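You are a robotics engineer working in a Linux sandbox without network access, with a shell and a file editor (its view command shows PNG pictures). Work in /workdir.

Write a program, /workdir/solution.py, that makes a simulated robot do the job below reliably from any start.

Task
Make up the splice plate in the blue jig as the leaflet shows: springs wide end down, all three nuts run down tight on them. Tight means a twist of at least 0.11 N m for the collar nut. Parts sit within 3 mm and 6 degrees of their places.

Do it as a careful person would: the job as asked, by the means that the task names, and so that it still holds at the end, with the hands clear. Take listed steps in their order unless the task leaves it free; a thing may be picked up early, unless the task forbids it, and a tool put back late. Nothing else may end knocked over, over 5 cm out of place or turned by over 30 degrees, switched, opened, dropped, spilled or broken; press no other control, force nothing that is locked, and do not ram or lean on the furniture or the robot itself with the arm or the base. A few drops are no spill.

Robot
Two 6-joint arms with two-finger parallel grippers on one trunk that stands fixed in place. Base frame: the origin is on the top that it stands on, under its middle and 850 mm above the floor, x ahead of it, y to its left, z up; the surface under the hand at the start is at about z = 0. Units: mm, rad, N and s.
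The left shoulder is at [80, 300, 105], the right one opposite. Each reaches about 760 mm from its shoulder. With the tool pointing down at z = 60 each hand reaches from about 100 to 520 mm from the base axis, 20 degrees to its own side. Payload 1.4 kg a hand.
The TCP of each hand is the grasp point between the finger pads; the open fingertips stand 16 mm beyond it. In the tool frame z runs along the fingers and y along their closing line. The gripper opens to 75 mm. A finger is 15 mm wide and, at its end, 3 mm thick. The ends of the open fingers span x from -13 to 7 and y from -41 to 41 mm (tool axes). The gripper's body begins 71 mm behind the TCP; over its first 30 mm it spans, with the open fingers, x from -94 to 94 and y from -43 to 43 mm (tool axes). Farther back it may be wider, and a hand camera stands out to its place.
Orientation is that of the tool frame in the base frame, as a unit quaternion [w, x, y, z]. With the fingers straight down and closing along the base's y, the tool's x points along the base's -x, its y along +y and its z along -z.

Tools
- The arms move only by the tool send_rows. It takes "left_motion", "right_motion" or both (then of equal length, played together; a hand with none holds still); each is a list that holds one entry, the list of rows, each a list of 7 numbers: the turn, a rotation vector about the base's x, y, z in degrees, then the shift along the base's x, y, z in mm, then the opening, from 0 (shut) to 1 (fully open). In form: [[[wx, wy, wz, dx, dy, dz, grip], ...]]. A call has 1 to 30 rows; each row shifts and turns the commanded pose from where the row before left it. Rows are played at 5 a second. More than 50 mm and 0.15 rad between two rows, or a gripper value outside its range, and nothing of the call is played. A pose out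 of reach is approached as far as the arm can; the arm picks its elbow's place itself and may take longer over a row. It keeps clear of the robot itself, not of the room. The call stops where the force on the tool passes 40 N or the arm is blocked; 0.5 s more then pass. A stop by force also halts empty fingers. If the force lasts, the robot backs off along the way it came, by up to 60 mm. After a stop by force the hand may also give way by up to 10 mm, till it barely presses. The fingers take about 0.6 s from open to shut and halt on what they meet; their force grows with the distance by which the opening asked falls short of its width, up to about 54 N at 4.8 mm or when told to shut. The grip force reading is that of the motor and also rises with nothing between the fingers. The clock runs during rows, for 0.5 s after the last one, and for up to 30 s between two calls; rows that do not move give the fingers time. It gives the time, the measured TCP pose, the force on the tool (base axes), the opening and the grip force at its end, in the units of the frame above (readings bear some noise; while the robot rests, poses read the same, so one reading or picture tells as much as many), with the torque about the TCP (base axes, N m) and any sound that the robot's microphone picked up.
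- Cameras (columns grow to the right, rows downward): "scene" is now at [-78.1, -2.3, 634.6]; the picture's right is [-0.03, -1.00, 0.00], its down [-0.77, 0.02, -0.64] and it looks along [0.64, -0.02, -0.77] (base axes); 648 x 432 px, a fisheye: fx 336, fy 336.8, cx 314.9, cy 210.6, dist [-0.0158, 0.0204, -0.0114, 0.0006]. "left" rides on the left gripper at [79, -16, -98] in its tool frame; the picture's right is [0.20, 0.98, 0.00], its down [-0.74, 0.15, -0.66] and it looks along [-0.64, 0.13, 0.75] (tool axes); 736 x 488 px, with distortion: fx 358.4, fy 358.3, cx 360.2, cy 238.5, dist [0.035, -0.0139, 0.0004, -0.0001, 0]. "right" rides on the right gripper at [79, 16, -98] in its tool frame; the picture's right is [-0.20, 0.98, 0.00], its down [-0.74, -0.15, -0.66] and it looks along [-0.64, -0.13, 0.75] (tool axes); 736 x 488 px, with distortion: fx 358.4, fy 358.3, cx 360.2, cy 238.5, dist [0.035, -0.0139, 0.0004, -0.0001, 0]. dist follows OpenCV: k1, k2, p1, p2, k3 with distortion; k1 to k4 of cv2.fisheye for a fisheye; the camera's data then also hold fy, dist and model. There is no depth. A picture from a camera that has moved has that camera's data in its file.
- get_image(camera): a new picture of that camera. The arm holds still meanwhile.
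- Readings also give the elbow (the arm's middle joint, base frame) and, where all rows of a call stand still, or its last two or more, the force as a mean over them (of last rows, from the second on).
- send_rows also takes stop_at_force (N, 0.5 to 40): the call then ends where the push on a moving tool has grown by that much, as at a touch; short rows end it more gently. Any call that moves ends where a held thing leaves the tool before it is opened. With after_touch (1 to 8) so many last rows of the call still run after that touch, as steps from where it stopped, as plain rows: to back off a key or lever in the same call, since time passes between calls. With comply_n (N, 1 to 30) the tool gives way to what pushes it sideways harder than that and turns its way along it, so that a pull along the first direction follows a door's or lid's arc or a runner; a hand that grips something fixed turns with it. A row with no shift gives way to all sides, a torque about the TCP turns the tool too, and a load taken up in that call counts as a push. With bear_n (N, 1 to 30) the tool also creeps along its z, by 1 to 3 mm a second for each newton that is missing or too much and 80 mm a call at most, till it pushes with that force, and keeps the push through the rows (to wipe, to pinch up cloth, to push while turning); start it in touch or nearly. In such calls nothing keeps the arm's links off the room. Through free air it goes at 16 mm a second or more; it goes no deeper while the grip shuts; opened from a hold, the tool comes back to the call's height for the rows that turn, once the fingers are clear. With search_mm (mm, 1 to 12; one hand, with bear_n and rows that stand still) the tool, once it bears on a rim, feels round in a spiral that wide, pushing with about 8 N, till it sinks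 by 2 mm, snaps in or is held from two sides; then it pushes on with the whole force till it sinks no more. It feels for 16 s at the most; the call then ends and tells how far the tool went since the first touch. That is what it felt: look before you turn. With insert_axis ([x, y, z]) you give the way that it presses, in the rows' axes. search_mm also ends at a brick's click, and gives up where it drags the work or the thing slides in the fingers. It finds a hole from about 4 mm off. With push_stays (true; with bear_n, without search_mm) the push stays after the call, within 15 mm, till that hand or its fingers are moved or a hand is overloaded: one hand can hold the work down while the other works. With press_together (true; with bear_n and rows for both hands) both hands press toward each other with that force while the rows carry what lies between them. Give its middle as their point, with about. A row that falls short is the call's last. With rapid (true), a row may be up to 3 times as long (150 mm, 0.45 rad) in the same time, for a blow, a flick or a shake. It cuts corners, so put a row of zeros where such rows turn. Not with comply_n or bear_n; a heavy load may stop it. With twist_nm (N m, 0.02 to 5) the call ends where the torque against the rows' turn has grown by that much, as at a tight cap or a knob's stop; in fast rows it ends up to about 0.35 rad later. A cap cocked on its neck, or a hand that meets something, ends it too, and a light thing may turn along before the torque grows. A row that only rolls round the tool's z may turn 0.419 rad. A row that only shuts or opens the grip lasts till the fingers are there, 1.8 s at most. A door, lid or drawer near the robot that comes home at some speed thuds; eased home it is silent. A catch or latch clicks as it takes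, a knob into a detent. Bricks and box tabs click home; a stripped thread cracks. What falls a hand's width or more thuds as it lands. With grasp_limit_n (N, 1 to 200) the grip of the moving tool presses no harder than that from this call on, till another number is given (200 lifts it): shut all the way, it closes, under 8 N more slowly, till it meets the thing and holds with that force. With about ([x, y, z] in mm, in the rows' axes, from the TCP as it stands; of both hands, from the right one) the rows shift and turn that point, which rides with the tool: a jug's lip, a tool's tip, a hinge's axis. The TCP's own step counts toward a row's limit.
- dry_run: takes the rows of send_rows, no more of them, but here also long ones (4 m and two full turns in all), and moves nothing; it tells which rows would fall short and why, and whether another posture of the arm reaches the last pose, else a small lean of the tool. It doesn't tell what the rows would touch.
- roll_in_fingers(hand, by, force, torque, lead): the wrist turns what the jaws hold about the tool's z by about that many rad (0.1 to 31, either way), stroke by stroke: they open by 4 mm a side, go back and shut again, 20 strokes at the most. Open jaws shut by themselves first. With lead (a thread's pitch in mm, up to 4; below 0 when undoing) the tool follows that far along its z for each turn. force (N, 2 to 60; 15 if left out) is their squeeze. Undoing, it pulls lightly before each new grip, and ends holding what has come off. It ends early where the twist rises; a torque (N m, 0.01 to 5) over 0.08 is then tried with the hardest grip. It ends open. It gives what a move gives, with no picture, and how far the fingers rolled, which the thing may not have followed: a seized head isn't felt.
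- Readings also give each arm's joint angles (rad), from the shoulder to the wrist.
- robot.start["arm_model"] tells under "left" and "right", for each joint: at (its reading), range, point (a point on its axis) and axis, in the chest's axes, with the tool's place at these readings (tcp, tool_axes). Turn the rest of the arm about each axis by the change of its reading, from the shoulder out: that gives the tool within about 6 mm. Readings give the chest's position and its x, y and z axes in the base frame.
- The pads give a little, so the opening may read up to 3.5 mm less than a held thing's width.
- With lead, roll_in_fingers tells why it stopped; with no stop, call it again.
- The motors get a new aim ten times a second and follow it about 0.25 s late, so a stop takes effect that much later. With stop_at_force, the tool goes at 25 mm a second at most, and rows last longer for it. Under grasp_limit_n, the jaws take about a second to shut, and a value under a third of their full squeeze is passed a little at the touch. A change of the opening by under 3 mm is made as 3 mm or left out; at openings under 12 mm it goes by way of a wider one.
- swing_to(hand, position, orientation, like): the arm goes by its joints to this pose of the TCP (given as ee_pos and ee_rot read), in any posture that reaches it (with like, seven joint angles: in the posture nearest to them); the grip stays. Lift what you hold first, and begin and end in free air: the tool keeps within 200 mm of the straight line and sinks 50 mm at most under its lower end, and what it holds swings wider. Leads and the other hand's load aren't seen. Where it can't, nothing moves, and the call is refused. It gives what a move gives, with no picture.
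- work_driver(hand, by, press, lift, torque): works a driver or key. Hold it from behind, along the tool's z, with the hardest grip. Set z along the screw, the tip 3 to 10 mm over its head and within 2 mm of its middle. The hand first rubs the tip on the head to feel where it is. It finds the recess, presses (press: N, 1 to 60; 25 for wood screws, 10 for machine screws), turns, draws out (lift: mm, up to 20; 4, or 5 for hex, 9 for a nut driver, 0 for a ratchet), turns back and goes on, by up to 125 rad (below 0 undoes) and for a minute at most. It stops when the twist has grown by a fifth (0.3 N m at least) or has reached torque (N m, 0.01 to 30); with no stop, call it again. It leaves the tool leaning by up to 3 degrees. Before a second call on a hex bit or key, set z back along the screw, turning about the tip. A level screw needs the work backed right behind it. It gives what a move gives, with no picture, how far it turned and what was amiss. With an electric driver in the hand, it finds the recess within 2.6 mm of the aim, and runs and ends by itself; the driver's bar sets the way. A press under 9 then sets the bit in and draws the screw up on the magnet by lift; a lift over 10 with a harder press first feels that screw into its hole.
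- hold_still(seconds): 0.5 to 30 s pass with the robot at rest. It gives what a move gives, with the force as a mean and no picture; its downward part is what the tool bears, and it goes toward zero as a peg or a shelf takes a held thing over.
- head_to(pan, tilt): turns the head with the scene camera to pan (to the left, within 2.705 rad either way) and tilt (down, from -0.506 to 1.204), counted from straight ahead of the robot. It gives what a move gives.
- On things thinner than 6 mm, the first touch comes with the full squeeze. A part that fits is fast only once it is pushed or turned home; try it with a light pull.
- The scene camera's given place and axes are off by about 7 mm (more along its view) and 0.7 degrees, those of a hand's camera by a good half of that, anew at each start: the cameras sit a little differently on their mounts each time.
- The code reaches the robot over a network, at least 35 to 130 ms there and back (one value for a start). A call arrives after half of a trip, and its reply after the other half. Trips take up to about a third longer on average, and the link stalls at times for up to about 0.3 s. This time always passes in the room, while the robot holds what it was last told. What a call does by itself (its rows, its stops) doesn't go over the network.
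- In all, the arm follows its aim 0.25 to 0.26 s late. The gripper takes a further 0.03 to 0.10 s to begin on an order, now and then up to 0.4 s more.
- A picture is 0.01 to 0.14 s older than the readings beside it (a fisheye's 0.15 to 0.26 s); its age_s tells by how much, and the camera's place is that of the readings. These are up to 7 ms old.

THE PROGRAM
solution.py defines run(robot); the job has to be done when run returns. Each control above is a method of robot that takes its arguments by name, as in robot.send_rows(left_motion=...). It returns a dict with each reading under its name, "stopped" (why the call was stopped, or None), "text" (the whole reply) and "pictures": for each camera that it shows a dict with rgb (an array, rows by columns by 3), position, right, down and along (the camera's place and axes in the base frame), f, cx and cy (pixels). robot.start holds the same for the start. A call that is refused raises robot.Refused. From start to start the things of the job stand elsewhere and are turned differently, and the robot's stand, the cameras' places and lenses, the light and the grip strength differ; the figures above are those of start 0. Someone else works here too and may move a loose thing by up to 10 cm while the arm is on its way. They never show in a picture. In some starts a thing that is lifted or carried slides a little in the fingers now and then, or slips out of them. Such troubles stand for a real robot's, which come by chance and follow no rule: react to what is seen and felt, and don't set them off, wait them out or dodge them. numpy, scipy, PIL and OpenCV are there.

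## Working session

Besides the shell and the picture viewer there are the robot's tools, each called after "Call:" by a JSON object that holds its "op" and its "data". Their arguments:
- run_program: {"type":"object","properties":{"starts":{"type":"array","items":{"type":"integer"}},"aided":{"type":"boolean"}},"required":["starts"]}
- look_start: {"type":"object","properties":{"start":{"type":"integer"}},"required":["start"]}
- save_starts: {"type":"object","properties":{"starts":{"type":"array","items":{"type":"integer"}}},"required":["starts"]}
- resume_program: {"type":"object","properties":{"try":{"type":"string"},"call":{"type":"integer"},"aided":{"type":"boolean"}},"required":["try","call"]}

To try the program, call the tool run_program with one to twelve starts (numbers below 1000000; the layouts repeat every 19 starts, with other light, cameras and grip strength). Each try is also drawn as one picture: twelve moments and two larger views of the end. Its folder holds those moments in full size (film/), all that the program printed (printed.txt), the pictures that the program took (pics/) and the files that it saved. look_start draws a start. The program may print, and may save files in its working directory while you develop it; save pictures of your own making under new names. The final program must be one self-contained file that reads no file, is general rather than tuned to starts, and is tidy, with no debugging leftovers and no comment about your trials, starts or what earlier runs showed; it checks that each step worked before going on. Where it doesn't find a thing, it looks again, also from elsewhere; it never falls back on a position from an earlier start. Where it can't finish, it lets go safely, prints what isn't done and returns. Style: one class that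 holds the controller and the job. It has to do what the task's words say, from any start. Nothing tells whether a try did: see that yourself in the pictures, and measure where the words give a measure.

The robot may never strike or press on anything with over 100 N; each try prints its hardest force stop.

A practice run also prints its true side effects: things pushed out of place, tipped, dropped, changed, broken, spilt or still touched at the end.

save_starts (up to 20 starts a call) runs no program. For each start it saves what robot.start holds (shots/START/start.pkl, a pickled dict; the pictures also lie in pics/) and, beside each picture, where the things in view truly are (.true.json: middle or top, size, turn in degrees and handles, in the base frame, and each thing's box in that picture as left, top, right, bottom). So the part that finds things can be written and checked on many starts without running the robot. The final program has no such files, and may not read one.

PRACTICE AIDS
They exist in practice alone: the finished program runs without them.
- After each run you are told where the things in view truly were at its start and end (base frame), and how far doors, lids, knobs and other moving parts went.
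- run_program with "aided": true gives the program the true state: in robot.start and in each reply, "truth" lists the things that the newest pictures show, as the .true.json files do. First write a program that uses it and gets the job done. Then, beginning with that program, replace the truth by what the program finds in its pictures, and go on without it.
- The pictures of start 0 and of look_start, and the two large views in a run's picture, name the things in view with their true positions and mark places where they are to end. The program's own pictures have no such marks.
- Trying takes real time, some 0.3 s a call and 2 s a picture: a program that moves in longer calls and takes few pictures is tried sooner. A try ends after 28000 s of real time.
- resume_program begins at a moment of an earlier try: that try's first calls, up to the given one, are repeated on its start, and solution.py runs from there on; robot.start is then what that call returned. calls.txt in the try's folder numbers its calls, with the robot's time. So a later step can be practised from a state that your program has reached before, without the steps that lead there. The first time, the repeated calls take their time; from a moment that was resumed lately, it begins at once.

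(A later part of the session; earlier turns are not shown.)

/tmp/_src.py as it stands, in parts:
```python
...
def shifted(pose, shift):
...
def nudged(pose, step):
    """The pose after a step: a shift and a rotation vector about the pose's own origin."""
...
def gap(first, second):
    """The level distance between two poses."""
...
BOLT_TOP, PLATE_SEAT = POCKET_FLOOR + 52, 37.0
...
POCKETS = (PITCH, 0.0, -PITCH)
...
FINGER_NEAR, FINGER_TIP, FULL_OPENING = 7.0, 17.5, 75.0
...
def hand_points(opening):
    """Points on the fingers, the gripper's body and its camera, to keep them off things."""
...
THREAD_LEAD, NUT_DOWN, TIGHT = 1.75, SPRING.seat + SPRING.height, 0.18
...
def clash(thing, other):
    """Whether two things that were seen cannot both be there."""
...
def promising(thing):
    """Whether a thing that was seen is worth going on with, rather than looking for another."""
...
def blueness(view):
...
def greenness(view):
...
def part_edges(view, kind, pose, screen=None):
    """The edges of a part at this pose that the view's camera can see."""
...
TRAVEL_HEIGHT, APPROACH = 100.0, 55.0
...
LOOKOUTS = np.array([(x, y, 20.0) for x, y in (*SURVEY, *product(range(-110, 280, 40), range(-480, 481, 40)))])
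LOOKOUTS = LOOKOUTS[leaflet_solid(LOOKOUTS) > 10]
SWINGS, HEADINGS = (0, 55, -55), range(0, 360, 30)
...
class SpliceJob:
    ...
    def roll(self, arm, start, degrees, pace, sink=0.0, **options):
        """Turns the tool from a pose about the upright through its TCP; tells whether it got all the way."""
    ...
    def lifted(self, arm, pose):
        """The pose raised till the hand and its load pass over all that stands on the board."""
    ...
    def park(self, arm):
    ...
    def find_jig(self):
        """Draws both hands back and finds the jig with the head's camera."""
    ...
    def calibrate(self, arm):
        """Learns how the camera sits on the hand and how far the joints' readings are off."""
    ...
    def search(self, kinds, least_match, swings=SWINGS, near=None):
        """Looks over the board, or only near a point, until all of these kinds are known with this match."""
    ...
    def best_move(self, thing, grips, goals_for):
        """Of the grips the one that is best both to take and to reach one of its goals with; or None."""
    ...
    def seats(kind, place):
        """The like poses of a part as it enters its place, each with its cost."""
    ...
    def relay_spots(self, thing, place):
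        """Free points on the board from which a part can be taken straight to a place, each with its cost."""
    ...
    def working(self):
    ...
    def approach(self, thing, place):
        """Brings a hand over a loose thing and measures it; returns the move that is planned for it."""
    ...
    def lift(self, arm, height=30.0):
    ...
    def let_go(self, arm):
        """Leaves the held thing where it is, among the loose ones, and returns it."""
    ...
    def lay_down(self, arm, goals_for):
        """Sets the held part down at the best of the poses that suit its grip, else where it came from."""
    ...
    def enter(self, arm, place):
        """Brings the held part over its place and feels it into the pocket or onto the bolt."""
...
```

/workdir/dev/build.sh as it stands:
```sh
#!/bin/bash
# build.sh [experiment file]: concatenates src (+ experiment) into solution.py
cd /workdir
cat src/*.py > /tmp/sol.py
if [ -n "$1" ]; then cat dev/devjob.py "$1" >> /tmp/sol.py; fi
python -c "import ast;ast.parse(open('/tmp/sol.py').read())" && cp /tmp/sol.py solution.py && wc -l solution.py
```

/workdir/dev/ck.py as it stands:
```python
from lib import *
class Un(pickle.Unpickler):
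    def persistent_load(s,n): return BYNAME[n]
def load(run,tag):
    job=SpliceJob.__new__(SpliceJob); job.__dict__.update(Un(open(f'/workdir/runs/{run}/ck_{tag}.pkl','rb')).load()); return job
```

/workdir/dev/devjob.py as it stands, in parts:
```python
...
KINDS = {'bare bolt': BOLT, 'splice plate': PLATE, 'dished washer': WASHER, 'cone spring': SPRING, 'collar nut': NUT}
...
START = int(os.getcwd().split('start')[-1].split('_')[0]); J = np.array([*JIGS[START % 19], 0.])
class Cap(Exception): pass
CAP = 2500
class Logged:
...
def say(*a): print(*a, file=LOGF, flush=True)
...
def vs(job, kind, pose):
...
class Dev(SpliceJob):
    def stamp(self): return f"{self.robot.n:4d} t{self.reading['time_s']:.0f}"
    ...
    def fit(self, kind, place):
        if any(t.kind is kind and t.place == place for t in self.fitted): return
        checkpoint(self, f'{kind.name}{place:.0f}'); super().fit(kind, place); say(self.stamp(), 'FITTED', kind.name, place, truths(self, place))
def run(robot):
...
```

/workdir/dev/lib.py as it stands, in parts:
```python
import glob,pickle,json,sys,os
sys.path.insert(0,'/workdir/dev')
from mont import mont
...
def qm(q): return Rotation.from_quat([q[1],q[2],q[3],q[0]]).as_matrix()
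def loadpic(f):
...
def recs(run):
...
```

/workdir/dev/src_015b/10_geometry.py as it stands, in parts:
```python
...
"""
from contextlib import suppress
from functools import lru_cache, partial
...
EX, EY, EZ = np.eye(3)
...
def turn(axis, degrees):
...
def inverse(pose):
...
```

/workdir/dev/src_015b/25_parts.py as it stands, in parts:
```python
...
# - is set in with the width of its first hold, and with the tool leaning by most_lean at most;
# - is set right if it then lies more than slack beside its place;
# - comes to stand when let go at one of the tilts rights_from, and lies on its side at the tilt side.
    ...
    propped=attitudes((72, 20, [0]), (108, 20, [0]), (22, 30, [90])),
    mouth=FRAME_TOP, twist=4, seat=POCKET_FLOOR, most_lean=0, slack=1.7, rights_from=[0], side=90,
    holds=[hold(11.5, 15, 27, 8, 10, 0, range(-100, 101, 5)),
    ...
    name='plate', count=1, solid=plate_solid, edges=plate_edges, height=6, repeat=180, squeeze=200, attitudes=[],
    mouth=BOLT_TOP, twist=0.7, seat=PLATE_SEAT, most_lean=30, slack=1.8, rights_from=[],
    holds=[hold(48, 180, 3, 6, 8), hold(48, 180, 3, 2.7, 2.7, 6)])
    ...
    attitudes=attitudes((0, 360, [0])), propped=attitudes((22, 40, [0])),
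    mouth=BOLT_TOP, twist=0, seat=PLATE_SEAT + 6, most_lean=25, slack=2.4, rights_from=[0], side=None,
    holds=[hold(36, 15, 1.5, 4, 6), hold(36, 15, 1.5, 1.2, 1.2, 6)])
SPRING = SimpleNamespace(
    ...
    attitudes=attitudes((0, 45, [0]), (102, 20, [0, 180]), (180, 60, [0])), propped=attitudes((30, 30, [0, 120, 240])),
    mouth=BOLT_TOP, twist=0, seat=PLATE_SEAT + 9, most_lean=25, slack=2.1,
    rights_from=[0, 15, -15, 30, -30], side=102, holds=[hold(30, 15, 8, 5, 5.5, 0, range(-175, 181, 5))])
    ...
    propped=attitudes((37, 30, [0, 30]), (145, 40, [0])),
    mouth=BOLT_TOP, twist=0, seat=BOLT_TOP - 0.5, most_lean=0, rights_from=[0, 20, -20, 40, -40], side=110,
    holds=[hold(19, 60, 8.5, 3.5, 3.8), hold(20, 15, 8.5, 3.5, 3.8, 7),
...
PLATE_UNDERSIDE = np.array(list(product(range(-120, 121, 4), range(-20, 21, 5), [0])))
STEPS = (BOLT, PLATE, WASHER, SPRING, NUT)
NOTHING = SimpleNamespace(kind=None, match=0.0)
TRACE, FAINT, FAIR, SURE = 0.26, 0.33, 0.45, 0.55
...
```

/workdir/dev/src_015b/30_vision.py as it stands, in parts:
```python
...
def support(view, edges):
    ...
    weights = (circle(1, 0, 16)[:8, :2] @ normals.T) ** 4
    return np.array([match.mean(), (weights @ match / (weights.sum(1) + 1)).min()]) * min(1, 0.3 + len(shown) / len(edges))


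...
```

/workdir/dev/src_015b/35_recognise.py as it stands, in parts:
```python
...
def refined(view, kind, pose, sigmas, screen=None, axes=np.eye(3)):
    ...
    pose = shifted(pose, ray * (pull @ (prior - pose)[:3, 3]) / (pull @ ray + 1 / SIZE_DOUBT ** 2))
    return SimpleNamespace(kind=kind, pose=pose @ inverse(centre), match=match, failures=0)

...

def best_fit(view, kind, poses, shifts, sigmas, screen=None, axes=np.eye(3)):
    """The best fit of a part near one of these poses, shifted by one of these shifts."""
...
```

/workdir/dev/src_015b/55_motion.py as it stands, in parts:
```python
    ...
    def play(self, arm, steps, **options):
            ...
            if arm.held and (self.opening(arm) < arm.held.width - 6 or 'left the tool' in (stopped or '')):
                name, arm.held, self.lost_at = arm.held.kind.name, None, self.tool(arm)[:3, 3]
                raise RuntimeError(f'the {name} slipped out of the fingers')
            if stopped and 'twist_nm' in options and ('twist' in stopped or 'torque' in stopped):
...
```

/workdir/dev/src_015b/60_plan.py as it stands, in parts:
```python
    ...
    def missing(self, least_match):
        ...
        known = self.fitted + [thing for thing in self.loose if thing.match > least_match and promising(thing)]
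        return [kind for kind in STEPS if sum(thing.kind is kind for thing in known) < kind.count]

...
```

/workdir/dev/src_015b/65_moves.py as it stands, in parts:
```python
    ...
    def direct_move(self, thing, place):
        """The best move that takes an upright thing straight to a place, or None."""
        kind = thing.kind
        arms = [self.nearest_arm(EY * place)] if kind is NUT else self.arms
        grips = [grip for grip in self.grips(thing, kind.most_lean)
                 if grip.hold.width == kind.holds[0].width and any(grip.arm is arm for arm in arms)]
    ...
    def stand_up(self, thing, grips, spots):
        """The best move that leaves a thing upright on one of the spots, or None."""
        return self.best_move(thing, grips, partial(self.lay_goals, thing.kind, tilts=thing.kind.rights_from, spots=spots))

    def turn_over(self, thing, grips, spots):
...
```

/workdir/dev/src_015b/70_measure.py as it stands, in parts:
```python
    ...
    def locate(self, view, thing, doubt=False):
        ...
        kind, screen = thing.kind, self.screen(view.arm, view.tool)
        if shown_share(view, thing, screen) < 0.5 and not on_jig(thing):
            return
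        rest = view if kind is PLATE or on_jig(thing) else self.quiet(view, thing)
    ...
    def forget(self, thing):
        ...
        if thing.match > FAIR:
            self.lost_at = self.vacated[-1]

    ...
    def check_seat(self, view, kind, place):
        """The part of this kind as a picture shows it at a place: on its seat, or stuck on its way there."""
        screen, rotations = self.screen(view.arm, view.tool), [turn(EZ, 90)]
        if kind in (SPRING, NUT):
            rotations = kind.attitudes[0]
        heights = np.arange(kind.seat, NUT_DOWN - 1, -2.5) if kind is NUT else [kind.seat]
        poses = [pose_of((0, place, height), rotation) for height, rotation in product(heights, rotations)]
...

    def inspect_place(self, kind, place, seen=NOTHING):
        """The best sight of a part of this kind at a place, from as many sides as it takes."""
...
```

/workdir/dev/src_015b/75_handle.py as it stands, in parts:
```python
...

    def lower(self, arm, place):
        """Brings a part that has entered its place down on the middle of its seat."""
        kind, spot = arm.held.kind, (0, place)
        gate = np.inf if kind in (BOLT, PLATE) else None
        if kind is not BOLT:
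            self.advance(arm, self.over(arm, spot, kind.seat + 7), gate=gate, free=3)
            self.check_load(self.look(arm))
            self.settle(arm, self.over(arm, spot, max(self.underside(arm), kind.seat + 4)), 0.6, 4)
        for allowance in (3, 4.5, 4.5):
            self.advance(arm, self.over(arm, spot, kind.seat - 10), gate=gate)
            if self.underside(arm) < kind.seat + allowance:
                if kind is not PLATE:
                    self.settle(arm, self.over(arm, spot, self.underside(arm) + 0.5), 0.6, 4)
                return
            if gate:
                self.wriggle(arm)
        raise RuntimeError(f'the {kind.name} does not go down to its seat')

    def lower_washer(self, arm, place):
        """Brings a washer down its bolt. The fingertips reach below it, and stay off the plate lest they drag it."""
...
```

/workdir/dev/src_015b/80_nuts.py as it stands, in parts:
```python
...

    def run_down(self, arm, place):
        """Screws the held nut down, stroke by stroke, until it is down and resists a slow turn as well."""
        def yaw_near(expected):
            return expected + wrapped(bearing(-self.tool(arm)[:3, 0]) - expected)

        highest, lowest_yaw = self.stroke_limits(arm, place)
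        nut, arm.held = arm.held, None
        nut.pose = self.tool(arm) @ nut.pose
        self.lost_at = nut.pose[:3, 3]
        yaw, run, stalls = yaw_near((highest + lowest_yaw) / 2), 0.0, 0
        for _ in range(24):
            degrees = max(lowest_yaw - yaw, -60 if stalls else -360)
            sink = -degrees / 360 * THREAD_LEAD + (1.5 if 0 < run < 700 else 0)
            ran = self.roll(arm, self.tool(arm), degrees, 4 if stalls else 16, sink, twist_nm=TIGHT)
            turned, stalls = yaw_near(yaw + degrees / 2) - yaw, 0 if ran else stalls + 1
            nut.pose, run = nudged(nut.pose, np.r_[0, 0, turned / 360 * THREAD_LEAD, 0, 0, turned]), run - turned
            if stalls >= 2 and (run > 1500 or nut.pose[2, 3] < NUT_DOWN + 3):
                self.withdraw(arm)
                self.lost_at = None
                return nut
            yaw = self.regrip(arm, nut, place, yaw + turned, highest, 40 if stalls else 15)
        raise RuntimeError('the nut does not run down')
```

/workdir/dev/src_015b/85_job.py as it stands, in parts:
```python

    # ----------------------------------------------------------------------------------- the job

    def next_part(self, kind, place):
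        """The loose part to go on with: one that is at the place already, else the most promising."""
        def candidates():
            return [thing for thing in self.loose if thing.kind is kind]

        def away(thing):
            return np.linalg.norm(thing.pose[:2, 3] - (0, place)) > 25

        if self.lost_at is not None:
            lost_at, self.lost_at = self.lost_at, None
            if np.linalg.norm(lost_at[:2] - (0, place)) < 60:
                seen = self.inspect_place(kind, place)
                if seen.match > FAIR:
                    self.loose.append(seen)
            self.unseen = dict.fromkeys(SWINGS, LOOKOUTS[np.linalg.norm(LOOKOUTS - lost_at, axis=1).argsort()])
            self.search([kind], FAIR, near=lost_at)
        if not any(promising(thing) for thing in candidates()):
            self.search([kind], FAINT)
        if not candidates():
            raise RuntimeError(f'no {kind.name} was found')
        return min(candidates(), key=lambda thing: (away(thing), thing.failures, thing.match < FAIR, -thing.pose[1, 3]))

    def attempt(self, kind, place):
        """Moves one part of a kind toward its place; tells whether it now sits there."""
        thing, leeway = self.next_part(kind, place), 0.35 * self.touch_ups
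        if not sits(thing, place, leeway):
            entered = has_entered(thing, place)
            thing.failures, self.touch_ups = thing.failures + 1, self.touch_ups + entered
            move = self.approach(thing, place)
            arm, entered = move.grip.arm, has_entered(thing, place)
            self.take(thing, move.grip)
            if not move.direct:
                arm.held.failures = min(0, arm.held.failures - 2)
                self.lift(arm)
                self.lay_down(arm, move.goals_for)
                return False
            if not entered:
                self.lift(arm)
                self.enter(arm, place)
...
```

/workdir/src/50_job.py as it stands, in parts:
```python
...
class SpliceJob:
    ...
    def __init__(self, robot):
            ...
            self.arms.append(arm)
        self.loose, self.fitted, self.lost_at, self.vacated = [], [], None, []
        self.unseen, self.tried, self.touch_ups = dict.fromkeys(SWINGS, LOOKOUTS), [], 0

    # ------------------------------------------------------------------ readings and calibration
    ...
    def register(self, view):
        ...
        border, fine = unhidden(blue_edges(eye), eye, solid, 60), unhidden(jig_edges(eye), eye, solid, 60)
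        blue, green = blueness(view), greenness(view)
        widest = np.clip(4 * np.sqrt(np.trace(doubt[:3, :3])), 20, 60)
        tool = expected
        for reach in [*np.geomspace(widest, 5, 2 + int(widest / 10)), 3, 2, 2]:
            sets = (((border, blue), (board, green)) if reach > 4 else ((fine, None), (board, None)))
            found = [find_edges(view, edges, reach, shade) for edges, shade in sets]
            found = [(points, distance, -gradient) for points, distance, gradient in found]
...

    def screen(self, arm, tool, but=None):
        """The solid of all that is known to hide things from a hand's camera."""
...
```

```bash
cd /workdir/dev; cat > /tmp/ed.py <<'E'
import sys; sys.path.insert(0,'/workdir/dev')
from sub import *
sub('10_geometry.py','from contextlib import suppress','from collections import Counter\nfrom contextlib import suppress')
# parts
sub('25_parts.py',"# - is set right if it then lies more than slack beside its place;",
    "# - is measured there in that many sights, and set right if it lies more than slack (x, y) beside its place;")
sub('25_parts.py',"most_lean=0, slack=1.7, rights_from=[0], side=90,","most_lean=0, sights=1, slack=(1.7, 1.7), rights_from=[0], side=90,")
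sub('25_parts.py',"most_lean=30, slack=1.8, rights_from=[],","most_lean=30, sights=3, slack=(1.8, 1.8), rights_from=[],")
sub('25_parts.py',"most_lean=25, slack=2.4, rights_from=[0], side=None,\n    holds=[","most_lean=25, sights=2, slack=(4.0, 2.0),\n    rights_from=[0], side=None, holds=[")
sub('25_parts.py',"most_lean=25, slack=2.1,","most_lean=25, sights=3, slack=(1.6, 1.6),")
sub('25_parts.py',"most_lean=0, rights_from=[0, 20, -20, 40, -40], side=110,","most_lean=0, sights=1, rights_from=[0, 20, -20, 40, -40], side=110,")
sub('25_parts.py',"STEPS = (BOLT, PLATE, WASHER, SPRING, NUT)\n",
"""KINDS, RINGS = (BOLT, PLATE, WASHER, SPRING, NUT), (WASHER, SPRING)
STEPS = [(kind, place) for kind in KINDS for place in (POCKETS if kind.count > 1 else [0.0])]
""")
func('25_parts.py','sits','''
def is_down(thing, place):
    """Whether a part other than a nut lies on its seat."""
    return thing.kind is not NUT and has_entered(thing, place) and thing.pose[2, 3] < thing.kind.seat + 3


def sits(thing, place, leeway):
    """Whether a part lies on the middle of its seat."""
    offset = thing.pose[:2, 3] - (0, place)
    return is_down(thing, place) and np.linalg.norm(offset / np.add(thing.kind.slack, leeway)) < 1
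''',indent='')
# recognise
sub('35_recognise.py','def best_fit(','''def merged(sights):
    """The best of several sights of a part, moved to where they agree; each tells little along its line of sight."""
    best = best_of(sights)
    good = [sight for sight in sights if sight.match > max(FAINT, best.match - 0.2)]
    if good:
        rays = [unit((sight.pose[:3, 3] - sight.eye)[:2]) for sight in good]
        weights = [np.eye(2) - 0.92 * np.outer(ray, ray) for ray in rays]
        best.pose[:2, 3] = np.linalg.solve(sum(weights), sum(w @ sight.pose[:2, 3] for w, sight in zip(weights, good)))
    return best


def best_fit(''')
sub('35_recognise.py',"pose=pose @ inverse(centre), match=match, failures=0)","pose=pose @ inverse(centre), match=match, eye=view.pose[:3, 3], failures=0)")
# job
sub('50_job.py','''        self.loose, self.fitted, self.lost_at, self.vacated = [], [], None, []
        self.unseen, self.tried, self.touch_ups = dict.fromkeys(SWINGS, LOOKOUTS), [], 0
''','''        self.loose, self.fitted, self.reviewed, self.vacated, self.lost_at = [], [], [], [], {}
        self.unseen, self.tried, self.touch_ups = dict.fromkeys(SWINGS, LOOKOUTS), [], Counter()
''')
sub('50_job.py','''        blue, green = blueness(view), greenness(view)
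''','''        marks = np.vstack([fine, board, *self.bolt_marks(view, expected)])
        blue, green = blueness(view), greenness(view)
''')
sub('50_job.py','''int(widest / 10)), 3, 2, 2]:
            sets = (((border, blue), (board, green)) if reach > 4 else ((fine, None), (board, None)))
''','''int(widest / 10)), 4, 4, 3, 2, 2]:
            sets = [(border, blue), (board, green)] if reach > 4 else [(marks, None)]
''')
sub('50_job.py','''    def screen(self''','''    def bolt_marks(self, view, tool):
        """The edges of the fitted bolts above the washers: marks near the work when the plate hides the jig."""
        for bolt in self.fitted:
            if bolt.kind is BOLT:
                pose = pose_of((0, bolt.place, BOLT.seat), turn(EZ, 90))
                edges = part_edges(view, BOLT, pose, self.screen(view.arm, tool, bolt))
                yield edges[edges[:, 2] > SPRING.seat + 4]

    def screen(self''')
sub('55_motion.py',"                name, arm.held, self.lost_at = arm.held.kind.name, None, self.tool(arm)[:3, 3]\n",
"                name, arm.held = arm.held.kind.name, None\n                self.lost_at[name] = self.tool(arm)[:3, 3]\n")
sub('60_plan.py',"for kind in STEPS if","for kind in KINDS if")
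# measure
sub('70_measure.py',"        if shown_share(view, thing, screen) < 0.5 and not on_jig(thing):\n",
"        if shown_share(view, thing, screen) < 0.5 and not any(has_entered(thing, place) for place in POCKETS):\n")
sub('70_measure.py',"self.lost_at = self.vacated[-1]","self.lost_at[thing.kind.name] = self.vacated[-1]")
sub('70_measure.py',"screen, rotations = self.screen(view.arm, view.tool), [turn(EZ, 90)]\n        if kind in (SPRING, NUT):\n            rotations = kind.attitudes[0]\n",
"screen = self.screen(view.arm, view.tool, self.fitted_at(kind, place))\n        rotations = kind.attitudes[0] if kind in (SPRING, NUT) else [turn(EZ, 90)]\n")
func('70_measure.py','inspect_place','''
    def inspect_place(self, kind, place, *views):
        """The part of this kind at a place, by these pictures and by as many more from other sides as it takes."""
        sights = [self.check_seat(view, kind, place) for view in views]
        for swing, end in zip(SWINGS[::-1], (105, -105, 0)):
            if sum(sight.match > FAIR for sight in sights) < kind.sights:
                view = self.inspect_point(np.array([0, place + end * (kind is PLATE), kind.seat + 10]), 190, swing)
                if view:
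                    sights.append(self.check_seat(view, kind, place))
        return merged(sights)
''')
# handle
func('75_handle.py','take','''
    def hover(self, kind, grip, goal):
        """Brings the open fingers just over a part that they are to grip at a pose, and takes a picture there."""
        self.glide(grip.arm, backed(goal, kind.height - grip.hold.level + grip.hold.bite + 6), 8, rest=1)
        return self.look(grip.arm)

    def close_on(self, kind, grip, goal, within):
        """Feels the open fingers down to within that many mm of a pose, and shuts them on a part."""
        # A part that lies flat is gripped with the fingertips just off what it lies on, which they feel for.
        arm, beyond = grip.arm, 3.5 if grip.hold.bite < 3 else 0.0
        short = self.advance(arm, backed(goal, -beyond), goal[:3, 2], beyond + 2.5 if beyond else None, 4 + beyond)
        if short > 8:
            raise RuntimeError(f'the fingers met something on their way to the {kind.name}')
        if beyond:
            self.ease_off(arm)
        elif short < 1:
            self.settle(arm, goal, within, 3)
        self.set_opening(arm, 0, grasp_limit_n=kind.squeeze)
        if abs(self.opening(arm) - grip.hold.width) > 3.5:
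            raise RuntimeError(f'the fingers closed badly on the {kind.name}')

    def take(self, thing, grip):
        """Takes hold of a loose thing that the hand is over."""
        arm, kind, before = grip.arm, thing.kind, thing.pose
        self.locate(self.hover(kind, grip, before @ grip.pose), thing)
        self.tried.append(pose_of(middle(kind, thing.pose) - middle(kind, before)) @ before @ grip.pose)
        self.close_on(kind, grip, self.tried[-1], 1.5)
        held, yaw = inverse(self.tool(arm)) @ thing.pose, bearing(thing.pose[:3, 0])
        held[1, 3] -= apply(held, EZ * grip.hold.level)[1]
        arm.held = SimpleNamespace(kind=kind, pose=held, width=self.opening(arm), home=thing.pose,
                                   facing=turn(EZ, yaw - wrapped(yaw - 90, kind.repeat)), failures=thing.failures)
        self.loose, self.tried = without(self.loose, thing), self.tried[:-1]
''')
func('75_handle.py','lower','''
    def lower(self, arm, place):
        """Brings a bolt or the plate that has entered its place down on the middle of its seat."""
        kind, spot = arm.held.kind, (0, place)
        if kind is PLATE:
            self.advance(arm, self.over(arm, spot, kind.seat + 7), gate=np.inf, free=3)
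            self.check_load(self.look(arm))
            self.settle(arm, self.over(arm, spot, max(self.underside(arm), kind.seat + 4)), 0.6, 4)
        for allowance in (3, 4.5, 4.5):
            self.advance(arm, self.over(arm, spot, kind.seat - 10), gate=np.inf)
            if self.underside(arm) < kind.seat + allowance:
                if kind is BOLT:
                    self.settle(arm, self.over(arm, spot, self.underside(arm) + 0.5), 0.6, 4)
                return
            self.wriggle(arm)
        raise RuntimeError(f'the {kind.name} does not go down to its seat')
''')
func('75_handle.py','lower_washer','''
    def lower_ring(self, arm, place):
        """Brings a ring down its bolt. It and the fingertips stay off the parts below, lest they drag them."""
        kind = arm.held.kind
        for clearance in (5.0, 2.0):
            tips = apply(self.tool(arm), hand_points(round(self.opening(arm))))[:, 2].min()
            goal = self.over(arm, (0, place), kind.seat + clearance + max(0.0, self.underside(arm) - tips + 2))
            if self.advance(arm, goal, free=3) > 5:
                raise RuntimeError(f'the {kind.name} does not go down to its seat')
            if clearance > 3:
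                self.check_load(self.look(arm))
        if lean_of(self.tool(arm) @ arm.held.pose) > 12:
            raise RuntimeError(f'the {kind.name} has swung in the fingers')
        self.settle(arm, goal, 0.5, 4)
''')
func('75_handle.py','release','''
    def check_set(self, arm, thing, place):
        """Measures how a part that the hand has just let go of lies at its place."""
        seen = self.inspect_place(thing.kind, place, self.look(arm))
        if seen.match < FAINT:
            self.forget(thing)
            raise RuntimeError(f'the {thing.kind.name} has not stayed at its place')
        thing.pose = seen.pose
        return thing

    def centre(self, ring, place):
        """Pinches a ring that lies beside the middle of its seat, so that the fingers push it there."""
        kind, line = ring.kind, EY[:2] if ring.kind is WASHER else unit(ring.pose[:2, 3] - (0, place))
        home = SimpleNamespace(kind=kind, pose=pose_of((0, place, kind.seat)))
        self.loose, self.lost_at[kind.name] = without(self.loose, ring), ring.pose[:3, 3]
        grips = [grip for grip in self.grips(home, kind.most_lean)
                 if grip.hold is kind.holds[-1] and abs(grip.pose[:2, 1] @ line) > 0.95]
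        move = self.best_move(home, grips, lambda _: self.seats(kind, place))
        if not move:
            raise RuntimeError(f'the {kind.name} cannot be gripped at its place')
        arm, goal = move.grip.arm, home.pose @ move.grip.pose
        arm.grip = move.grip.opening / FULL_OPENING
        self.travel(arm, backed(goal, APPROACH))
        self.look(arm)
        self.hover(kind, move.grip, goal)
        self.close_on(kind, move.grip, goal, 0.5)
        self.withdraw(arm)
        self.loose.append(ring)
        del self.lost_at[kind.name]
        return self.check_set(arm, ring, place)
''')
E
python /tmp/ed.py; grep -n "lost_at\|STEPS\|release" ../src/*.py
```

```text
../src/25_parts.py:120:STEPS = [(kind, place) for kind in KINDS for place in (POCKETS if kind.count > 1 else [0.0])]
../src/50_job.py:22:        self.loose, self.fitted, self.reviewed, self.vacated, self.lost_at = [], [], [], [], {}
../src/55_motion.py:11:                self.lost_at[name] = self.tool(arm)[:3, 3]
../src/70_measure.py:43:            self.lost_at[thing.kind.name] = self.vacated[-1]
../src/75_handle.py:190:        self.loose, self.lost_at[kind.name] = without(self.loose, ring), ring.pose[:3, 3]
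../src/75_handle.py:204:        del self.lost_at[kind.name]
../src/80_nuts.py:54:        self.lost_at = nut.pose[:3, 3]
../src/80_nuts.py:64:                self.lost_at = None
../src/85_job.py:12:        if self.lost_at is not None:
../src/85_job.py:13:            lost_at, self.lost_at = self.lost_at, None
../src/85_job.py:14:            if np.linalg.norm(lost_at[:2] - (0, place)) < 60:
../src/85_job.py:18:            self.unseen = dict.fromkeys(SWINGS, LOOKOUTS[np.linalg.norm(LOOKOUTS - lost_at, axis=1).argsort()])
../src/85_job.py:19:            self.search([kind], FAIR, near=lost_at)
../src/85_job.py:47:                thing = self.release(arm, place)
../src/85_job.py:100:            self.search(STEPS, FAIR, swings=[0])
../src/85_job.py:101:            for kind in STEPS:
../src/85_job.py:107:        undone = [(kind, kind.count - sum(thing.kind is kind for thing in self.fitted)) for kind in STEPS]
```

```bash
cd /workdir/dev; cat > /tmp/ed.py <<'E'
import sys; sys.path.insert(0,'/workdir/dev')
from sub import *
sub('50_job.py','''        self.loose, self.fitted, self.reviewed, self.vacated, self.lost_at = [], [], [], [], {}
        self.unseen, self.tried, self.touch_ups = dict.fromkeys(SWINGS, LOOKOUTS), [], Counter()
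''','''        self.loose, self.fitted, self.vacated, self.lost_at, self.turning = [], [], [], {}, None
        self.unseen, self.tried, self.touch_ups, self.reviewed = dict.fromkeys(SWINGS, LOOKOUTS), [], Counter(), set()
''')
sub('50_job.py',"            if bolt.kind is BOLT:\n","            if bolt.kind is BOLT and bolt.place != self.turning:\n")
func('80_nuts.py','run_down','''
    def run_down(self, arm, place):
        """Screws the held nut down, stroke by stroke, until it is down and resists a slow turn as well."""
        def yaw_near(expected):
            return expected + wrapped(bearing(-self.tool(arm)[:3, 0]) - expected)

        highest, lowest_yaw = self.stroke_limits(arm, place)
        nut, pose = arm.held, self.tool(arm) @ arm.held.pose
        yaw, run, stalls = yaw_near((highest + lowest_yaw) / 2), 0.0, 0
        for _ in range(24):
            degrees = max(lowest_yaw - yaw, -60 if stalls else -360)
            sink = -degrees / 360 * THREAD_LEAD + (1.5 if 0 < run < 700 else 0)
            ran = self.roll(arm, self.tool(arm), degrees, 4 if stalls else 16, sink, twist_nm=TIGHT)
            if arm.held:
                if gap(self.tool(arm) @ nut.pose, pose_of((0, place, 0))) > 4.5 and pose[2, 3] > BOLT_TOP - 4:
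                    raise RuntimeError('the nut has slid off the tip of its bolt')
                arm.held, nut.pose, self.lost_at[NUT.name], self.turning = None, pose, pose[:3, 3], place
            turned, stalls = yaw_near(yaw + degrees / 2) - yaw, 0 if ran else stalls + 1
            nut.pose, run = nudged(nut.pose, np.r_[0, 0, turned / 360 * THREAD_LEAD, 0, 0, turned]), run - turned
            low = run > 1500 or nut.pose[2, 3] < NUT_DOWN + 3
            if stalls >= 2 and low:
                self.withdraw(arm)
                del self.lost_at[NUT.name]
                return nut
            yaw = self.regrip(arm, nut, place, yaw + turned, highest, 40 if stalls or low else 15)
        raise RuntimeError('the nut does not run down')
''')
open('/workdir/src/85_job.py','w').write('''
    # ----------------------------------------------------------------------------------- the job

    def fitted_at(self, kind, place):
        return next((thing for thing in self.fitted if thing.kind is kind and thing.place == place), None)

    def undone(self):
        """The leaflet's steps that remain, in their order."""
        return [step for step in STEPS if not self.fitted_at(*step)]

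    def leeway(self, kind, place):
        """How much more than its slack a part may lie aside: a little more each time it has been set right."""
        return 0.3 * self.touch_ups[kind.name, place]

    def next_part(self, kind, place):
        """The loose part to go on with: one that is at the place already, else the most promising."""
        def candidates():
            return [thing for thing in self.loose if thing.kind is kind]

        def away(thing):
            return np.linalg.norm(thing.pose[:2, 3] - (0, place)) > 25

        lost_at = self.lost_at.pop(kind.name, None)
        if lost_at is not None:
            if np.linalg.norm(lost_at[:2] - (0, place)) < 60:
                seen = self.inspect_place(kind, place)
                if seen.match > FAIR:
                    self.loose.append(seen)
            self.unseen = dict.fromkeys(SWINGS, LOOKOUTS[np.linalg.norm(LOOKOUTS - lost_at, axis=1).argsort()])
            self.search([kind], FAIR, near=lost_at)
        if not any(promising(thing) for thing in candidates()):
            self.search([kind], FAINT)
        if not candidates():
            raise RuntimeError(f'no {kind.name} was found')
        return min(candidates(), key=lambda thing: (away(thing), thing.failures, thing.match < FAIR, -thing.pose[1, 3]))

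    def bring(self, thing, place):
        """Sets a loose thing in at its place and returns it; or only lays it down better, and returns None."""
        thing.failures += 1
        kind, move = thing.kind, self.approach(thing, place)
        arm, entered = move.grip.arm, has_entered(thing, place)
        self.take(thing, move.grip)
        if not move.direct:
            arm.held.failures = min(0, arm.held.failures - 2)
            self.lift(arm)
            self.lay_down(arm, move.goals_for)
            return None
        if not entered:
            self.lift(arm)
            self.enter(arm, place)
        if kind is NUT:
            return self.run_down(arm, place)
        (self.lower_ring if kind in RINGS else self.lower)(arm, place)
        return self.check_set(arm, self.let_go(arm), place)

    def attempt(self, kind, place):
        """Moves one part of a kind toward its place; tells whether it now sits there."""
        thing = self.next_part(kind, place)
        if not sits(thing, place, self.leeway(kind, place)):
            self.touch_ups[kind.name, place] += has_entered(thing, place)
            thing = (self.centre if kind in RINGS and is_down(thing, place) else self.bring)(thing, place)
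            if not thing or (kind is not NUT and not sits(thing, place, self.leeway(kind, place))):
                return False
        thing.place = place
        self.loose = [other for other in self.loose if not clash(thing, other)]
        self.fitted.append(thing)
        return True

    def still_sits(self, kind, place):
        """Looks whether a fitted part has been pushed aside since; if so, it counts as loose again."""
        if (kind.name, place) not in self.reviewed:
            seen = self.inspect_place(kind, place)
            if seen.match > FAIR and not sits(seen, place, self.leeway(kind, place) + 0.4):
                self.fitted, self.reviewed = without(self.fitted, self.fitted_at(kind, place)), set()
                self.loose.append(seen)
                return False
            self.reviewed.add((kind.name, place))
        return True

    def recover(self, place):
        """After trouble, sets down what a hand still holds and draws the hands up."""
        self.reviewed, self.turning = set(), None
        for arm in self.arms:
            if arm.held:
                kind = arm.held.kind
                self.glide(arm, self.lifted(arm, self.tool(arm)), 8)
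                spots = [] if kind is PLATE else self.relay_spots(SimpleNamespace(kind=kind, pose=arm.held.home), place)
                self.lay_down(arm, partial(self.lay_goals, kind, tilts=kind.rights_from, spots=spots))
            elif not arm.parked and self.tool(arm)[2, 3] < TRAVEL_HEIGHT + 10:
                self.withdraw(arm, 12 if arm.grip == 0 else 0)

    def fit(self, kind, place):
        """Gets one part to its place in spite of troubles, unless a part below it has to be set right first."""
        below = [(PLATE, 0.0), (WASHER, place)] if kind is SPRING else [(SPRING, place)] if kind is NUT else []
        trouble, self.tried, self.unseen = None, [], dict.fromkeys(SWINGS, LOOKOUTS)
        for _ in range(20):
            try:
                if trouble:
                    self.recover(place)
                trouble = None
                if not all(self.still_sits(*step) for step in below) or self.attempt(kind, place):
                    return
            except self.troubles as error:
                trouble = error
        raise RuntimeError(trouble or f'the {kind.name} does not come to sit at its place')

    def stand_clear(self):
        """Leaves both hands empty and away from the work."""
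        with suppress(*self.troubles):
            self.recover(0.0)
        for arm in self.arms:
            with suppress(*self.troubles):
                if arm.held:
                    self.advance(arm, shifted(self.tool(arm), -EZ * self.tool(arm)[2, 3]))
                    self.let_go(arm)
                self.park(arm)

    def work(self):
        """Does the whole job, and says how it ended."""
        try:
            self.find_jig()
            for arm in self.arms:
                self.calibrate(arm)
            if not self.working():
                raise RuntimeError('neither hand camera finds the jig')
            self.search(KINDS, FAIR, swings=[0])
            for _ in range(3 * len(STEPS)):
                if self.undone():
                    self.fit(*self.undone()[0])
        except self.troubles as error:
            print(f'Stopped, as {error}.')
        self.stand_clear()
        undone = Counter(kind.name for kind, _ in self.undone())
        if undone:
            print('Not fitted:', ', '.join(f'{count} x {name}' for name, count in undone.items()))
        else:
            print('The splice plate is made up and its three nuts are tight.')


def run(robot):
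    SpliceJob(robot).work()
''')
E
python /tmp/ed.py; awk 'length>120 {print FILENAME": "FNR": "length}' ../src/*.py; grep -n "STEPS\|KINDS" *.py | cut -c1-150
```

```text
../src/30_vision.py: 103: 123
../src/65_moves.py: 134: 123
bias.py:10:            k=KINDS.get(t['name'])
bias2.py:18:            k=KINDS.get(t['name'])
busy.py:11:        T=[t for t in r['truth'] if t['name'] in KINDS and t['name']!='splice plate']; C=np.array([t['centre']-J for t in T]).reshape(-1,3)
busy.py:26:for k in KINDS:
dbg.py:9:        T=min([t for t in V[n]['truth'] if t['name'] in KINDS],key=lambda t:np.linalg.norm(t['centre']-J-spot))
det.py:12:        v=loadview(r); T=[t for t in r['truth'] if t['name'] in KINDS and t['name']!='splice plate']; hit=set()
det.py:20:                t=T[i]; ok=KINDS[t['name']] is th.kind and abs(lean_of(th.pose)-t['tilt'])<12 and e<9
det2.py:20:        v=loadview(r); T=[t for t in r['truth'] if t['name'] in KINDS and t['name']!='splice plate']; S=spots2(v); used=set()
det2.py:27:  for k in KINDS: print(k,np.sort([t[1] for t in tr if t[0]==k]),np.sort([t[2] for t in tr if t[0]==k])[-8:])
det3.py:21:    run,r=a; J=jig_of(run); v=loadview(r); T=[t for t in r['truth'] if t['name'] in KINDS and t['name']!='splice plate']; out=[]
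det3.py:34:                    ok=e<7 and KINDS[t['name']] is kind and abs(lean_of(th.pose)-t['tilt'])<12
devjob.py:6:KINDS = {'bare bolt': BOLT, 'splice plate': PLATE, 'dished washer': WASHER, 'cone spring': SPRING, 'collar nut': NUT}
devjob.py:7:TNAME = {k.name: n for n, k in KINDS.items()}
devjob.py:41:    def persistent_id(s, o): return o.name if any(o is k for k in KINDS.values()) else None
devjob.py:43:    def persistent_load(s, n): return KINDS[TNAME[n]]
devjob.py:57:    return [(t['name'].split()[1], (t['centre'] - J).astype(int).tolist(), t['tilt'], int(t['yaw'])) for t in job.robot.tr or [] if t['na
e4.py:15:            if t['name'] in KINDS: seen[(t['name'], *t['centre'])] = t
e4.py:17:    for n in KINDS: todo += [t for t in seen.values() if t['name'] == n and t not in todo][:1]
e5.py:6:        k = KINDS[t['name']]; job.loose.append(SimpleNamespace(kind=k, pose=pose_of(t['centre'] - J - EZ * k.height / 2, turn(EZ, t['yaw'])), 
e6.py:6:        k = KINDS[t['name']]; job.loose.append(SimpleNamespace(kind=k, pose=pose_of(t['centre'] - J - EZ * k.height / 2, turn(EZ, t['yaw'])), 
e6.py:27:        brief(job, arm, tag); note(job); say('    ', job.reading['left_wrist_torque'], [(t['name'][-6:], t['centre'] - J, t['tilt'], t['yaw']
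grain2.py:21:        T=[t for t in r['truth'] if KINDS.get(t['name']) is k and np.linalg.norm(t['centre']-J-middle(k,p))<9 and abs(t['tilt']-lean_of(p
lib.py:27:KINDS={'bare bolt':BOLT,'splice plate':PLATE,'dished washer':WASHER,'cone spring':SPRING,'collar nut':NUT}
lib.py:28:BYNAME={k.name:k for k in KINDS.values()}
plantest.py:7:        k=KINDS[t['name']]; c=np.array(t['centre'])-J
rec.py:14:            if t['name'] not in KINDS or t['name']=='splice plate': continue
rec.py:15:            c=t['centre']-J; k=KINDS[t['name']]; d=np.linalg.norm(c-eye)
relstat.py:4:TN={k.name:n for n,k in KINDS.items()}
scan2.py:10:            if t['name'] in KINDS: T[tuple(np.round(t['centre']))]=t
scan2.py:15:        ok=KINDS[t['name']] is th.kind and np.linalg.norm(e)<8 and abs(lean_of(th.pose)-t['tilt'])<10
seatview.py:6:TN={k.name:n for n,k in KINDS.items()}
surv.py:10:        ok=KINDS[t['name']] is th.kind and np.linalg.norm(e)<8 and abs(lean_of(th.pose)-t['tilt'])<10
table.py:7:            if t['name'] in KINDS: T[(t['name'],*t['centre'])]=t
tune.py:9:                if KINDS.get(t['name']) is not kind or t['tilt']>2: continue
wdepth.py:3:TN={k.name:n for n,k in KINDS.items()}
```

```bash
cd /workdir/dev; sed -i 's/\bKINDS\b/PARTS/g' ../src/*.py; cat > /tmp/ed.py <<'E'
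import sys; sys.path.insert(0,'/workdir/dev')
from sub import *
func('80_nuts.py','run_down','''
    def run_down(self, arm, place):
        """Screws the held nut down, stroke by stroke, until it is down and resists a slow turn as well."""
        def yaw_near(expected):
            return expected + wrapped(bearing(-self.tool(arm)[:3, 0]) - expected)

        highest, lowest_yaw = self.stroke_limits(arm, place)
        held, arm.held, self.turning = arm.held, None, place
        nut = SimpleNamespace(kind=NUT, pose=self.tool(arm) @ held.pose)
        self.lost_at[NUT.name] = nut.pose[:3, 3]
        yaw, run, stalls = yaw_near((highest + lowest_yaw) / 2), 0.0, 0
        for stroke in range(24):
            degrees = max(lowest_yaw - yaw, -60 if stalls else -360)
            sink = -degrees / 360 * THREAD_LEAD + (1.5 if 0 < run < 700 else 0)
            ran = self.roll(arm, self.tool(arm), degrees, 4 if stalls else 16, sink, twist_nm=TIGHT)
            on_tip = stroke == 0 and nut.pose[2, 3] > BOLT_TOP - 4
            if on_tip and gap(self.tool(arm) @ held.pose, pose_of(EY * place)) > 4.5:
                arm.held = held
                del self.lost_at[NUT.name]
                raise RuntimeError('the nut has slid off the tip of its bolt')
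            turned, stalls = yaw_near(yaw + degrees / 2) - yaw, 0 if ran else stalls + 1
            nut.pose, run = nudged(nut.pose, np.r_[0, 0, turned / 360 * THREAD_LEAD, 0, 0, turned]), run - turned
            low = run > 1500 or nut.pose[2, 3] < NUT_DOWN + 3
            if stalls >= 2 and low:
                self.withdraw(arm)
                del self.lost_at[NUT.name]
                return nut
            yaw = self.regrip(arm, nut, place, yaw + turned, highest, 40 if stalls or low else 15)
        raise RuntimeError('the nut does not run down')
''')
sub('30_vision.py',"""    return np.array([match.mean(), (weights @ match / (weights.sum(1) + 1)).min()]) * min(1, 0.3 + len(shown) / len(edges))
""","""    worst = (weights @ match / (weights.sum(1) + 1)).min()
    return np.array([match.mean(), worst]) * min(1, 0.3 + len(shown) / len(edges))
""")
sub('65_moves.py',"""        return self.best_move(thing, grips, partial(self.lay_goals, thing.kind, tilts=thing.kind.rights_from, spots=spots))
""","""        kind = thing.kind
        return self.best_move(thing, grips, partial(self.lay_goals, kind, tilts=kind.rights_from, spots=spots))
""")
s=open('/workdir/dev/devjob.py').read()
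s=s.replace("""        if any(t.kind is kind and t.place == place for t in self.fitted): return
""","")
s=s.replace("""    def recover(self, place):""","""    def centre(self, ring, place):
        say(self.stamp(), ' PINCH', vs(self, ring.kind, ring.pose)); return super().centre(ring, place)
    def inspect_place(self, kind, place, *views):
        o = super().inspect_place(kind, place, *views); say(self.stamp(), ' merged %.2f' % o.match, o.kind and vs(self, kind, o.pose)); return o
    def still_sits(self, kind, place):
        try: o = super().still_sits(kind, place)
        except Exception as e: say(self.stamp(), 'TROUBLE in review', repr(e)); raise
        if not o: say(self.stamp(), 'UNFIT', kind.name, place)
        return o
    def recover(self, place):""")
s=s.replace("CAP = 2500","CAP = 2600")
open('/workdir/dev/devjob.py','w').write(s)
E
python /tmp/ed.py; awk 'length>120 {print FILENAME": "FNR": "length}' ../src/*.py; cat plantest.py; ls ../runs/015_start57/*.pkl
```

```text
from lib import *
from table import table
import time
def things_of(s):
    J=np.array([*JIGS[s],0]); out=[]
    for t in table(s):
        k=KINDS[t['name']]; c=np.array(t['centre'])-J
        Rm=turn(EZ,t['yaw'])
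        if t['tilt']>3: Rm=(turn(EX,t['tilt'])@Rm) if t['tilt']<60 else Rm@turn(EX,t['tilt'])
        out.append(SimpleNamespace(kind=k,pose=pose_of(c-Rm[:,2]*k.height/2,Rm),match=1,failures=0))
    return out
def mkjob(s):
    st=pickle.load(open(f'/workdir/shots/{s}/start.pkl','rb'))
    job=SpliceJob(SimpleNamespace(start=st,Refused=KeyError)); job.stand=pose_of(-np.array([*JIGS[s],0.]))
    for a in job.arms: a.calibrated=not(s==5 and a.side=='right')
    job.loose=things_of(s); return job
if __name__=='__main__':
  for s in map(int,sys.argv[1:]):
    job=mkjob(s); o=''; t0=time.time()
    for kind in (BOLT,PLATE,WASHER,SPRING,NUT):
        T=sorted([t for t in job.loose if t.kind is kind],key=lambda t:-t.pose[1,3]); o+=' | '+kind.name[0].upper()
        for t,place in zip(T,[0] if kind is PLATE else POCKETS):
            o+=' '
            for i in range(5):
                m=job.plan(t,place)
                if m is None: o+='NONE(%d,%d)'%tuple(t.pose[:2,3]); break
                g=m.grip; o+='%s%d'%(g.arm.side[0],g.lean)
                if m.direct:
                    job.loose=without(job.loose,t); t.pose=pose_of((0,place,kind.seat),turn(EZ,90)); job.fitted.append(t); o+=('[%d %d]'%job.stroke_limits(g.arm,place) if kind is NUT else ''); break
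                c,goal=job.best_goal(g.arm,t,inverse(g.pose),m.goals_for(g),g.hold.width+11); o+='>(%d,%d t%d)'%(*goal[:2,3],lean_of(goal)+.5)
                if lean_of(goal)<60: goal=pose_of((*goal[:2,3],12),turn(EZ,17))
                t.pose=goal
    print(s,o,'%.0fs'%(time.time()-t0),flush=True)
../runs/015_start57/ck_bolt-100.pkl
../runs/015_start57/ck_bolt0.pkl
../runs/015_start57/ck_bolt100.pkl
../runs/015_start57/ck_nut-100.pkl
../runs/015_start57/ck_nut0.pkl
../runs/015_start57/ck_nut100.pkl
../runs/015_start57/ck_plate0.pkl
../runs/015_start57/ck_spring-100.pkl
../runs/015_start57/ck_spring0.pkl
../runs/015_start57/ck_spring100.pkl
../runs/015_start57/ck_washer-100.pkl
../runs/015_start57/ck_washer0.pkl
../runs/015_start57/ck_washer100.pkl
../runs/015_start57/log.pkl
../runs/015_start57/views.pkl
```

```bash
cd /workdir/dev; cat > fake.py <<'E'
# a kinematic stand-in for the robot, to catch plain coding errors offline
from ck import *
class Fake:
    Refused=KeyError
    def __init__(s,job,pic): s.r=dict(job.reading); s.pic=pic; s.width=30; s.n=0; s.floor=-99
    def send_rows(s,**k):
        s.n+=1
        for side in('left','right'):
            for row in k.get(side+'_motion',[[]])[0]:
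                assert np.linalg.norm(row[3:6])<=50 and 0<=row[6]<=1
                q=s.r[side+'_ee_rot']; R=turn(row[:3],1)@qm(q); x,y,z,w=Rotation.from_matrix(R).as_quat(); s.r[side+'_ee_rot']=[w,x,y,z]
                s.r[side+'_ee_pos']=np.add(s.r[side+'_ee_pos'],row[3:6]); s.r[side+'_width']=row[6]*75 if row[6] else s.width
        s.r['stopped']=None; return dict(s.r)
    def get_image(s,camera): return {'pictures':{camera:s.pic}}
if __name__=='__main__':
    run='015_start57'; pic=loadpic(recs('/workdir/runs/'+run)[-1]['file']); pic['rgb']=np.zeros_like(pic['rgb'])+100
    for kind,tag,w in ((SPRING,'nut100',30),(WASHER,'spring100',36)):
      for place in POCKETS:
        for off in ((3,0),(2,2),(0,-3),(-2,2)):
            job=load(run,tag); job.robot=Fake(job,pic); job.robot.width=w; job.troubles=(RuntimeError,); job.lost_at={}; job.turning=None; job.touch_ups=Counter(); job.reviewed=set()
            ring=job.fitted_at(kind,place); job.fitted=without(job.fitted,ring); ring.pose=pose_of((off[0],place+off[1],kind.seat)); job.loose.append(ring)
            co=job.close_on
            def spy(kind,grip,goal,within): print(kind.name,place,off,grip.arm.side,'lean',grip.lean,'line',goal[:2,1],goal[:3,3],grip.opening,end=' '); co(kind,grip,goal,within)
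            job.close_on=spy
            try: job.attempt(kind,place)
            except RuntimeError as e: print('->',e,job.robot.n)
E
OMP_NUM_THREADS=1 OPENBLAS_NUM_THREADS=1 python fake.py
cat > names.py <<'E'
# undefined and unused names in the built sources
import ast,glob,builtins,re
s=''.join(open(f).read() for f in sorted(glob.glob('/workdir/src/*.py'))); T=ast.parse(s)
stored={n.id for n in ast.walk(T) if isinstance(n,ast.Name) and isinstance(n.ctx,ast.Store)}|{n.name for n in ast.walk(T) if isinstance(n,(ast.FunctionDef,ast.ClassDef,ast.ExceptHandler))}|{n.arg for n in ast.walk(T) if isinstance(n,ast.arg)}|{(a.asname or a.name) for n in ast.walk(T) if isinstance(n,(ast.Import,ast.ImportFrom)) for a in n.names}
loaded={n.id for n in ast.walk(T) if isinstance(n,ast.Name) and isinstance(n.ctx,ast.Load)}; attrs={n.attr for n in ast.walk(T) if isinstance(n,ast.Attribute) and isinstance(n.ctx,ast.Load)}
print('undefined',loaded-stored-set(dir(builtins))); print('unused',stored-loaded-attrs)
meth={n.name for n in ast.walk(T) if isinstance(n,ast.FunctionDef)}; sa={n.attr for n in ast.walk(T) if isinstance(n,ast.Attribute) and isinstance(n.ctx,ast.Store)}
print('self.?',{n.attr for n in ast.walk(T) if isinstance(n,ast.Attribute) and isinstance(n.value,ast.Name) and n.value.id=='self'}-meth-sa)
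print('attrs never read',(sa|{k.arg for n in ast.walk(T) if isinstance(n,ast.Call) and getattr(n.func,'id','')=='SimpleNamespace' for k in n.keywords})-attrs)
for f in ast.walk(T):
    if isinstance(f,ast.FunctionDef):
        st={n.id for n in ast.walk(f) if isinstance(n,ast.Name) and isinstance(n.ctx,ast.Store)}|{a.arg for a in f.args.args}; ld={n.id for n in ast.walk(f) if isinstance(n,ast.Name) and isinstance(n.ctx,ast.Load)}
        u={x for x in st-ld if not x.startswith('_')}
        if u: print(f.name,u)
print('long',[i+1 for i,l in enumerate(s.split('\n')) if len(l)>120])
E
python names.py
```

```text
spring 100.0 (3, 0) left lean 0 line [0.97 0.26] [  0.  100.   66.5] 49 -> the spring has not stayed at its place 15
spring 100.0 (2, 2) left lean 0 line [0.71 0.71] [  0.  100.   66.5] 49 -> the spring has not stayed at its place 15
spring 100.0 (0, -3) left lean 0 line [0.26 0.97] [  0.  100.   66.5] 49 -> the spring has not stayed at its place 15
spring 100.0 (-2, 2) left lean 0 line [-0.5   0.87] [  0.  100.   66.5] 49 -> the spring has not stayed at its place 15
spring 0.0 (3, 0) left lean 0 line [ 0.97 -0.26] [ 0.   0.  66.5] 49 -> the spring has not stayed at its place 16
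spring 0.0 (2, 2) left lean 0 line [0.5  0.87] [ 0.   0.  66.5] 49 -> the spring has not stayed at its place 15
spring 0.0 (0, -3) left lean 0 line [-0.26  0.97] [ 0.   0.  66.5] 49 -> the spring has not stayed at its place 15
spring 0.0 (-2, 2) left lean 0 line [-0.71  0.71] [ 0.   0.  66.5] 49 -> the spring has not stayed at its place 16
spring -100.0 (3, 0) right lean 0 line [-0.97  0.26] [   0.  -100.    66.5] 49 -> the spring has not stayed at its place 15
spring -100.0 (2, 2) left lean 0 line [0.5  0.87] [   0.  -100.    66.5] 49 -> the spring has not stayed at its place 15
spring -100.0 (0, -3) left lean 0 line [0.26 0.97] [   0.  -100.    66.5] 49 -> the spring has not stayed at its place 15
spring -100.0 (-2, 2) right lean 0 line [-0.71  0.71] [   0.  -100.    66.5] 49 -> the spring has not stayed at its place 15
washer 100.0 (2, 2) left lean 0 line [0.26 0.97] [  0.  100.   60.8] 55 -> the washer has not stayed at its place 16
washer 100.0 (0, -3) left lean 0 line [0.26 0.97] [  0.  100.   60.8] 55 -> the washer has not stayed at its place 16
washer 100.0 (-2, 2) left lean 0 line [0.26 0.97] [  0.  100.   60.8] 55 -> the washer has not stayed at its place 16
washer 0.0 (2, 2) left lean 0 line [0. 1.] [ 0.   0.  60.8] 55 -> the washer has not stayed at its place 16
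washer 0.0 (0, -3) left lean 0 line [0. 1.] [ 0.   0.  60.8] 55 -> the washer has not stayed at its place 16
washer 0.0 (-2, 2) left lean 0 line [0. 1.] [ 0.   0.  60.8] 55 -> the washer has not stayed at its place 16
washer -100.0 (2, 2) left lean 0 line [-0.26  0.97] [   0.  -100.    60.8] 55 -> the washer has not stayed at its place 16
washer -100.0 (0, -3) left lean 0 line [-0.26  0.97] [   0.  -100.    60.8] 55 -> the washer has not stayed at its place 16
washer -100.0 (-2, 2) left lean 0 line [-0.26  0.97] [   0.  -100.    60.8] 55 -> the washer has not stayed at its place 16
undefined set()
unused {'__init__', '_', '_view', '_eye'}
self.? set()
attrs never read {None}
detour {'self'}
check_nut {'self'}
long []
```

```bash
cd /workdir/dev; cat > e8.py <<'E'
_lee = Dev.leeway
def leeway(self, kind, place):
    first = self.touch_ups[kind.name, place] == 0
    if START in (76, 79, 80, 90) and kind in RINGS and first: return 0.01 - kind.slack[1]
    if START in (76, 80) and kind is PLATE and first and self.fitted_at(WASHER, -100.0): return -2.19 if self.fitted_at(PLATE, 0.0) else -1.79
    return _lee(self, kind, place)
Dev.leeway = leeway
def main(R, job):
    job.work(); R.get_image(camera='scene')
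E
./build.sh dev/e8.py; rm -rf src_016; cp -r ../src src_016
```

```text
2249 solution.py
```

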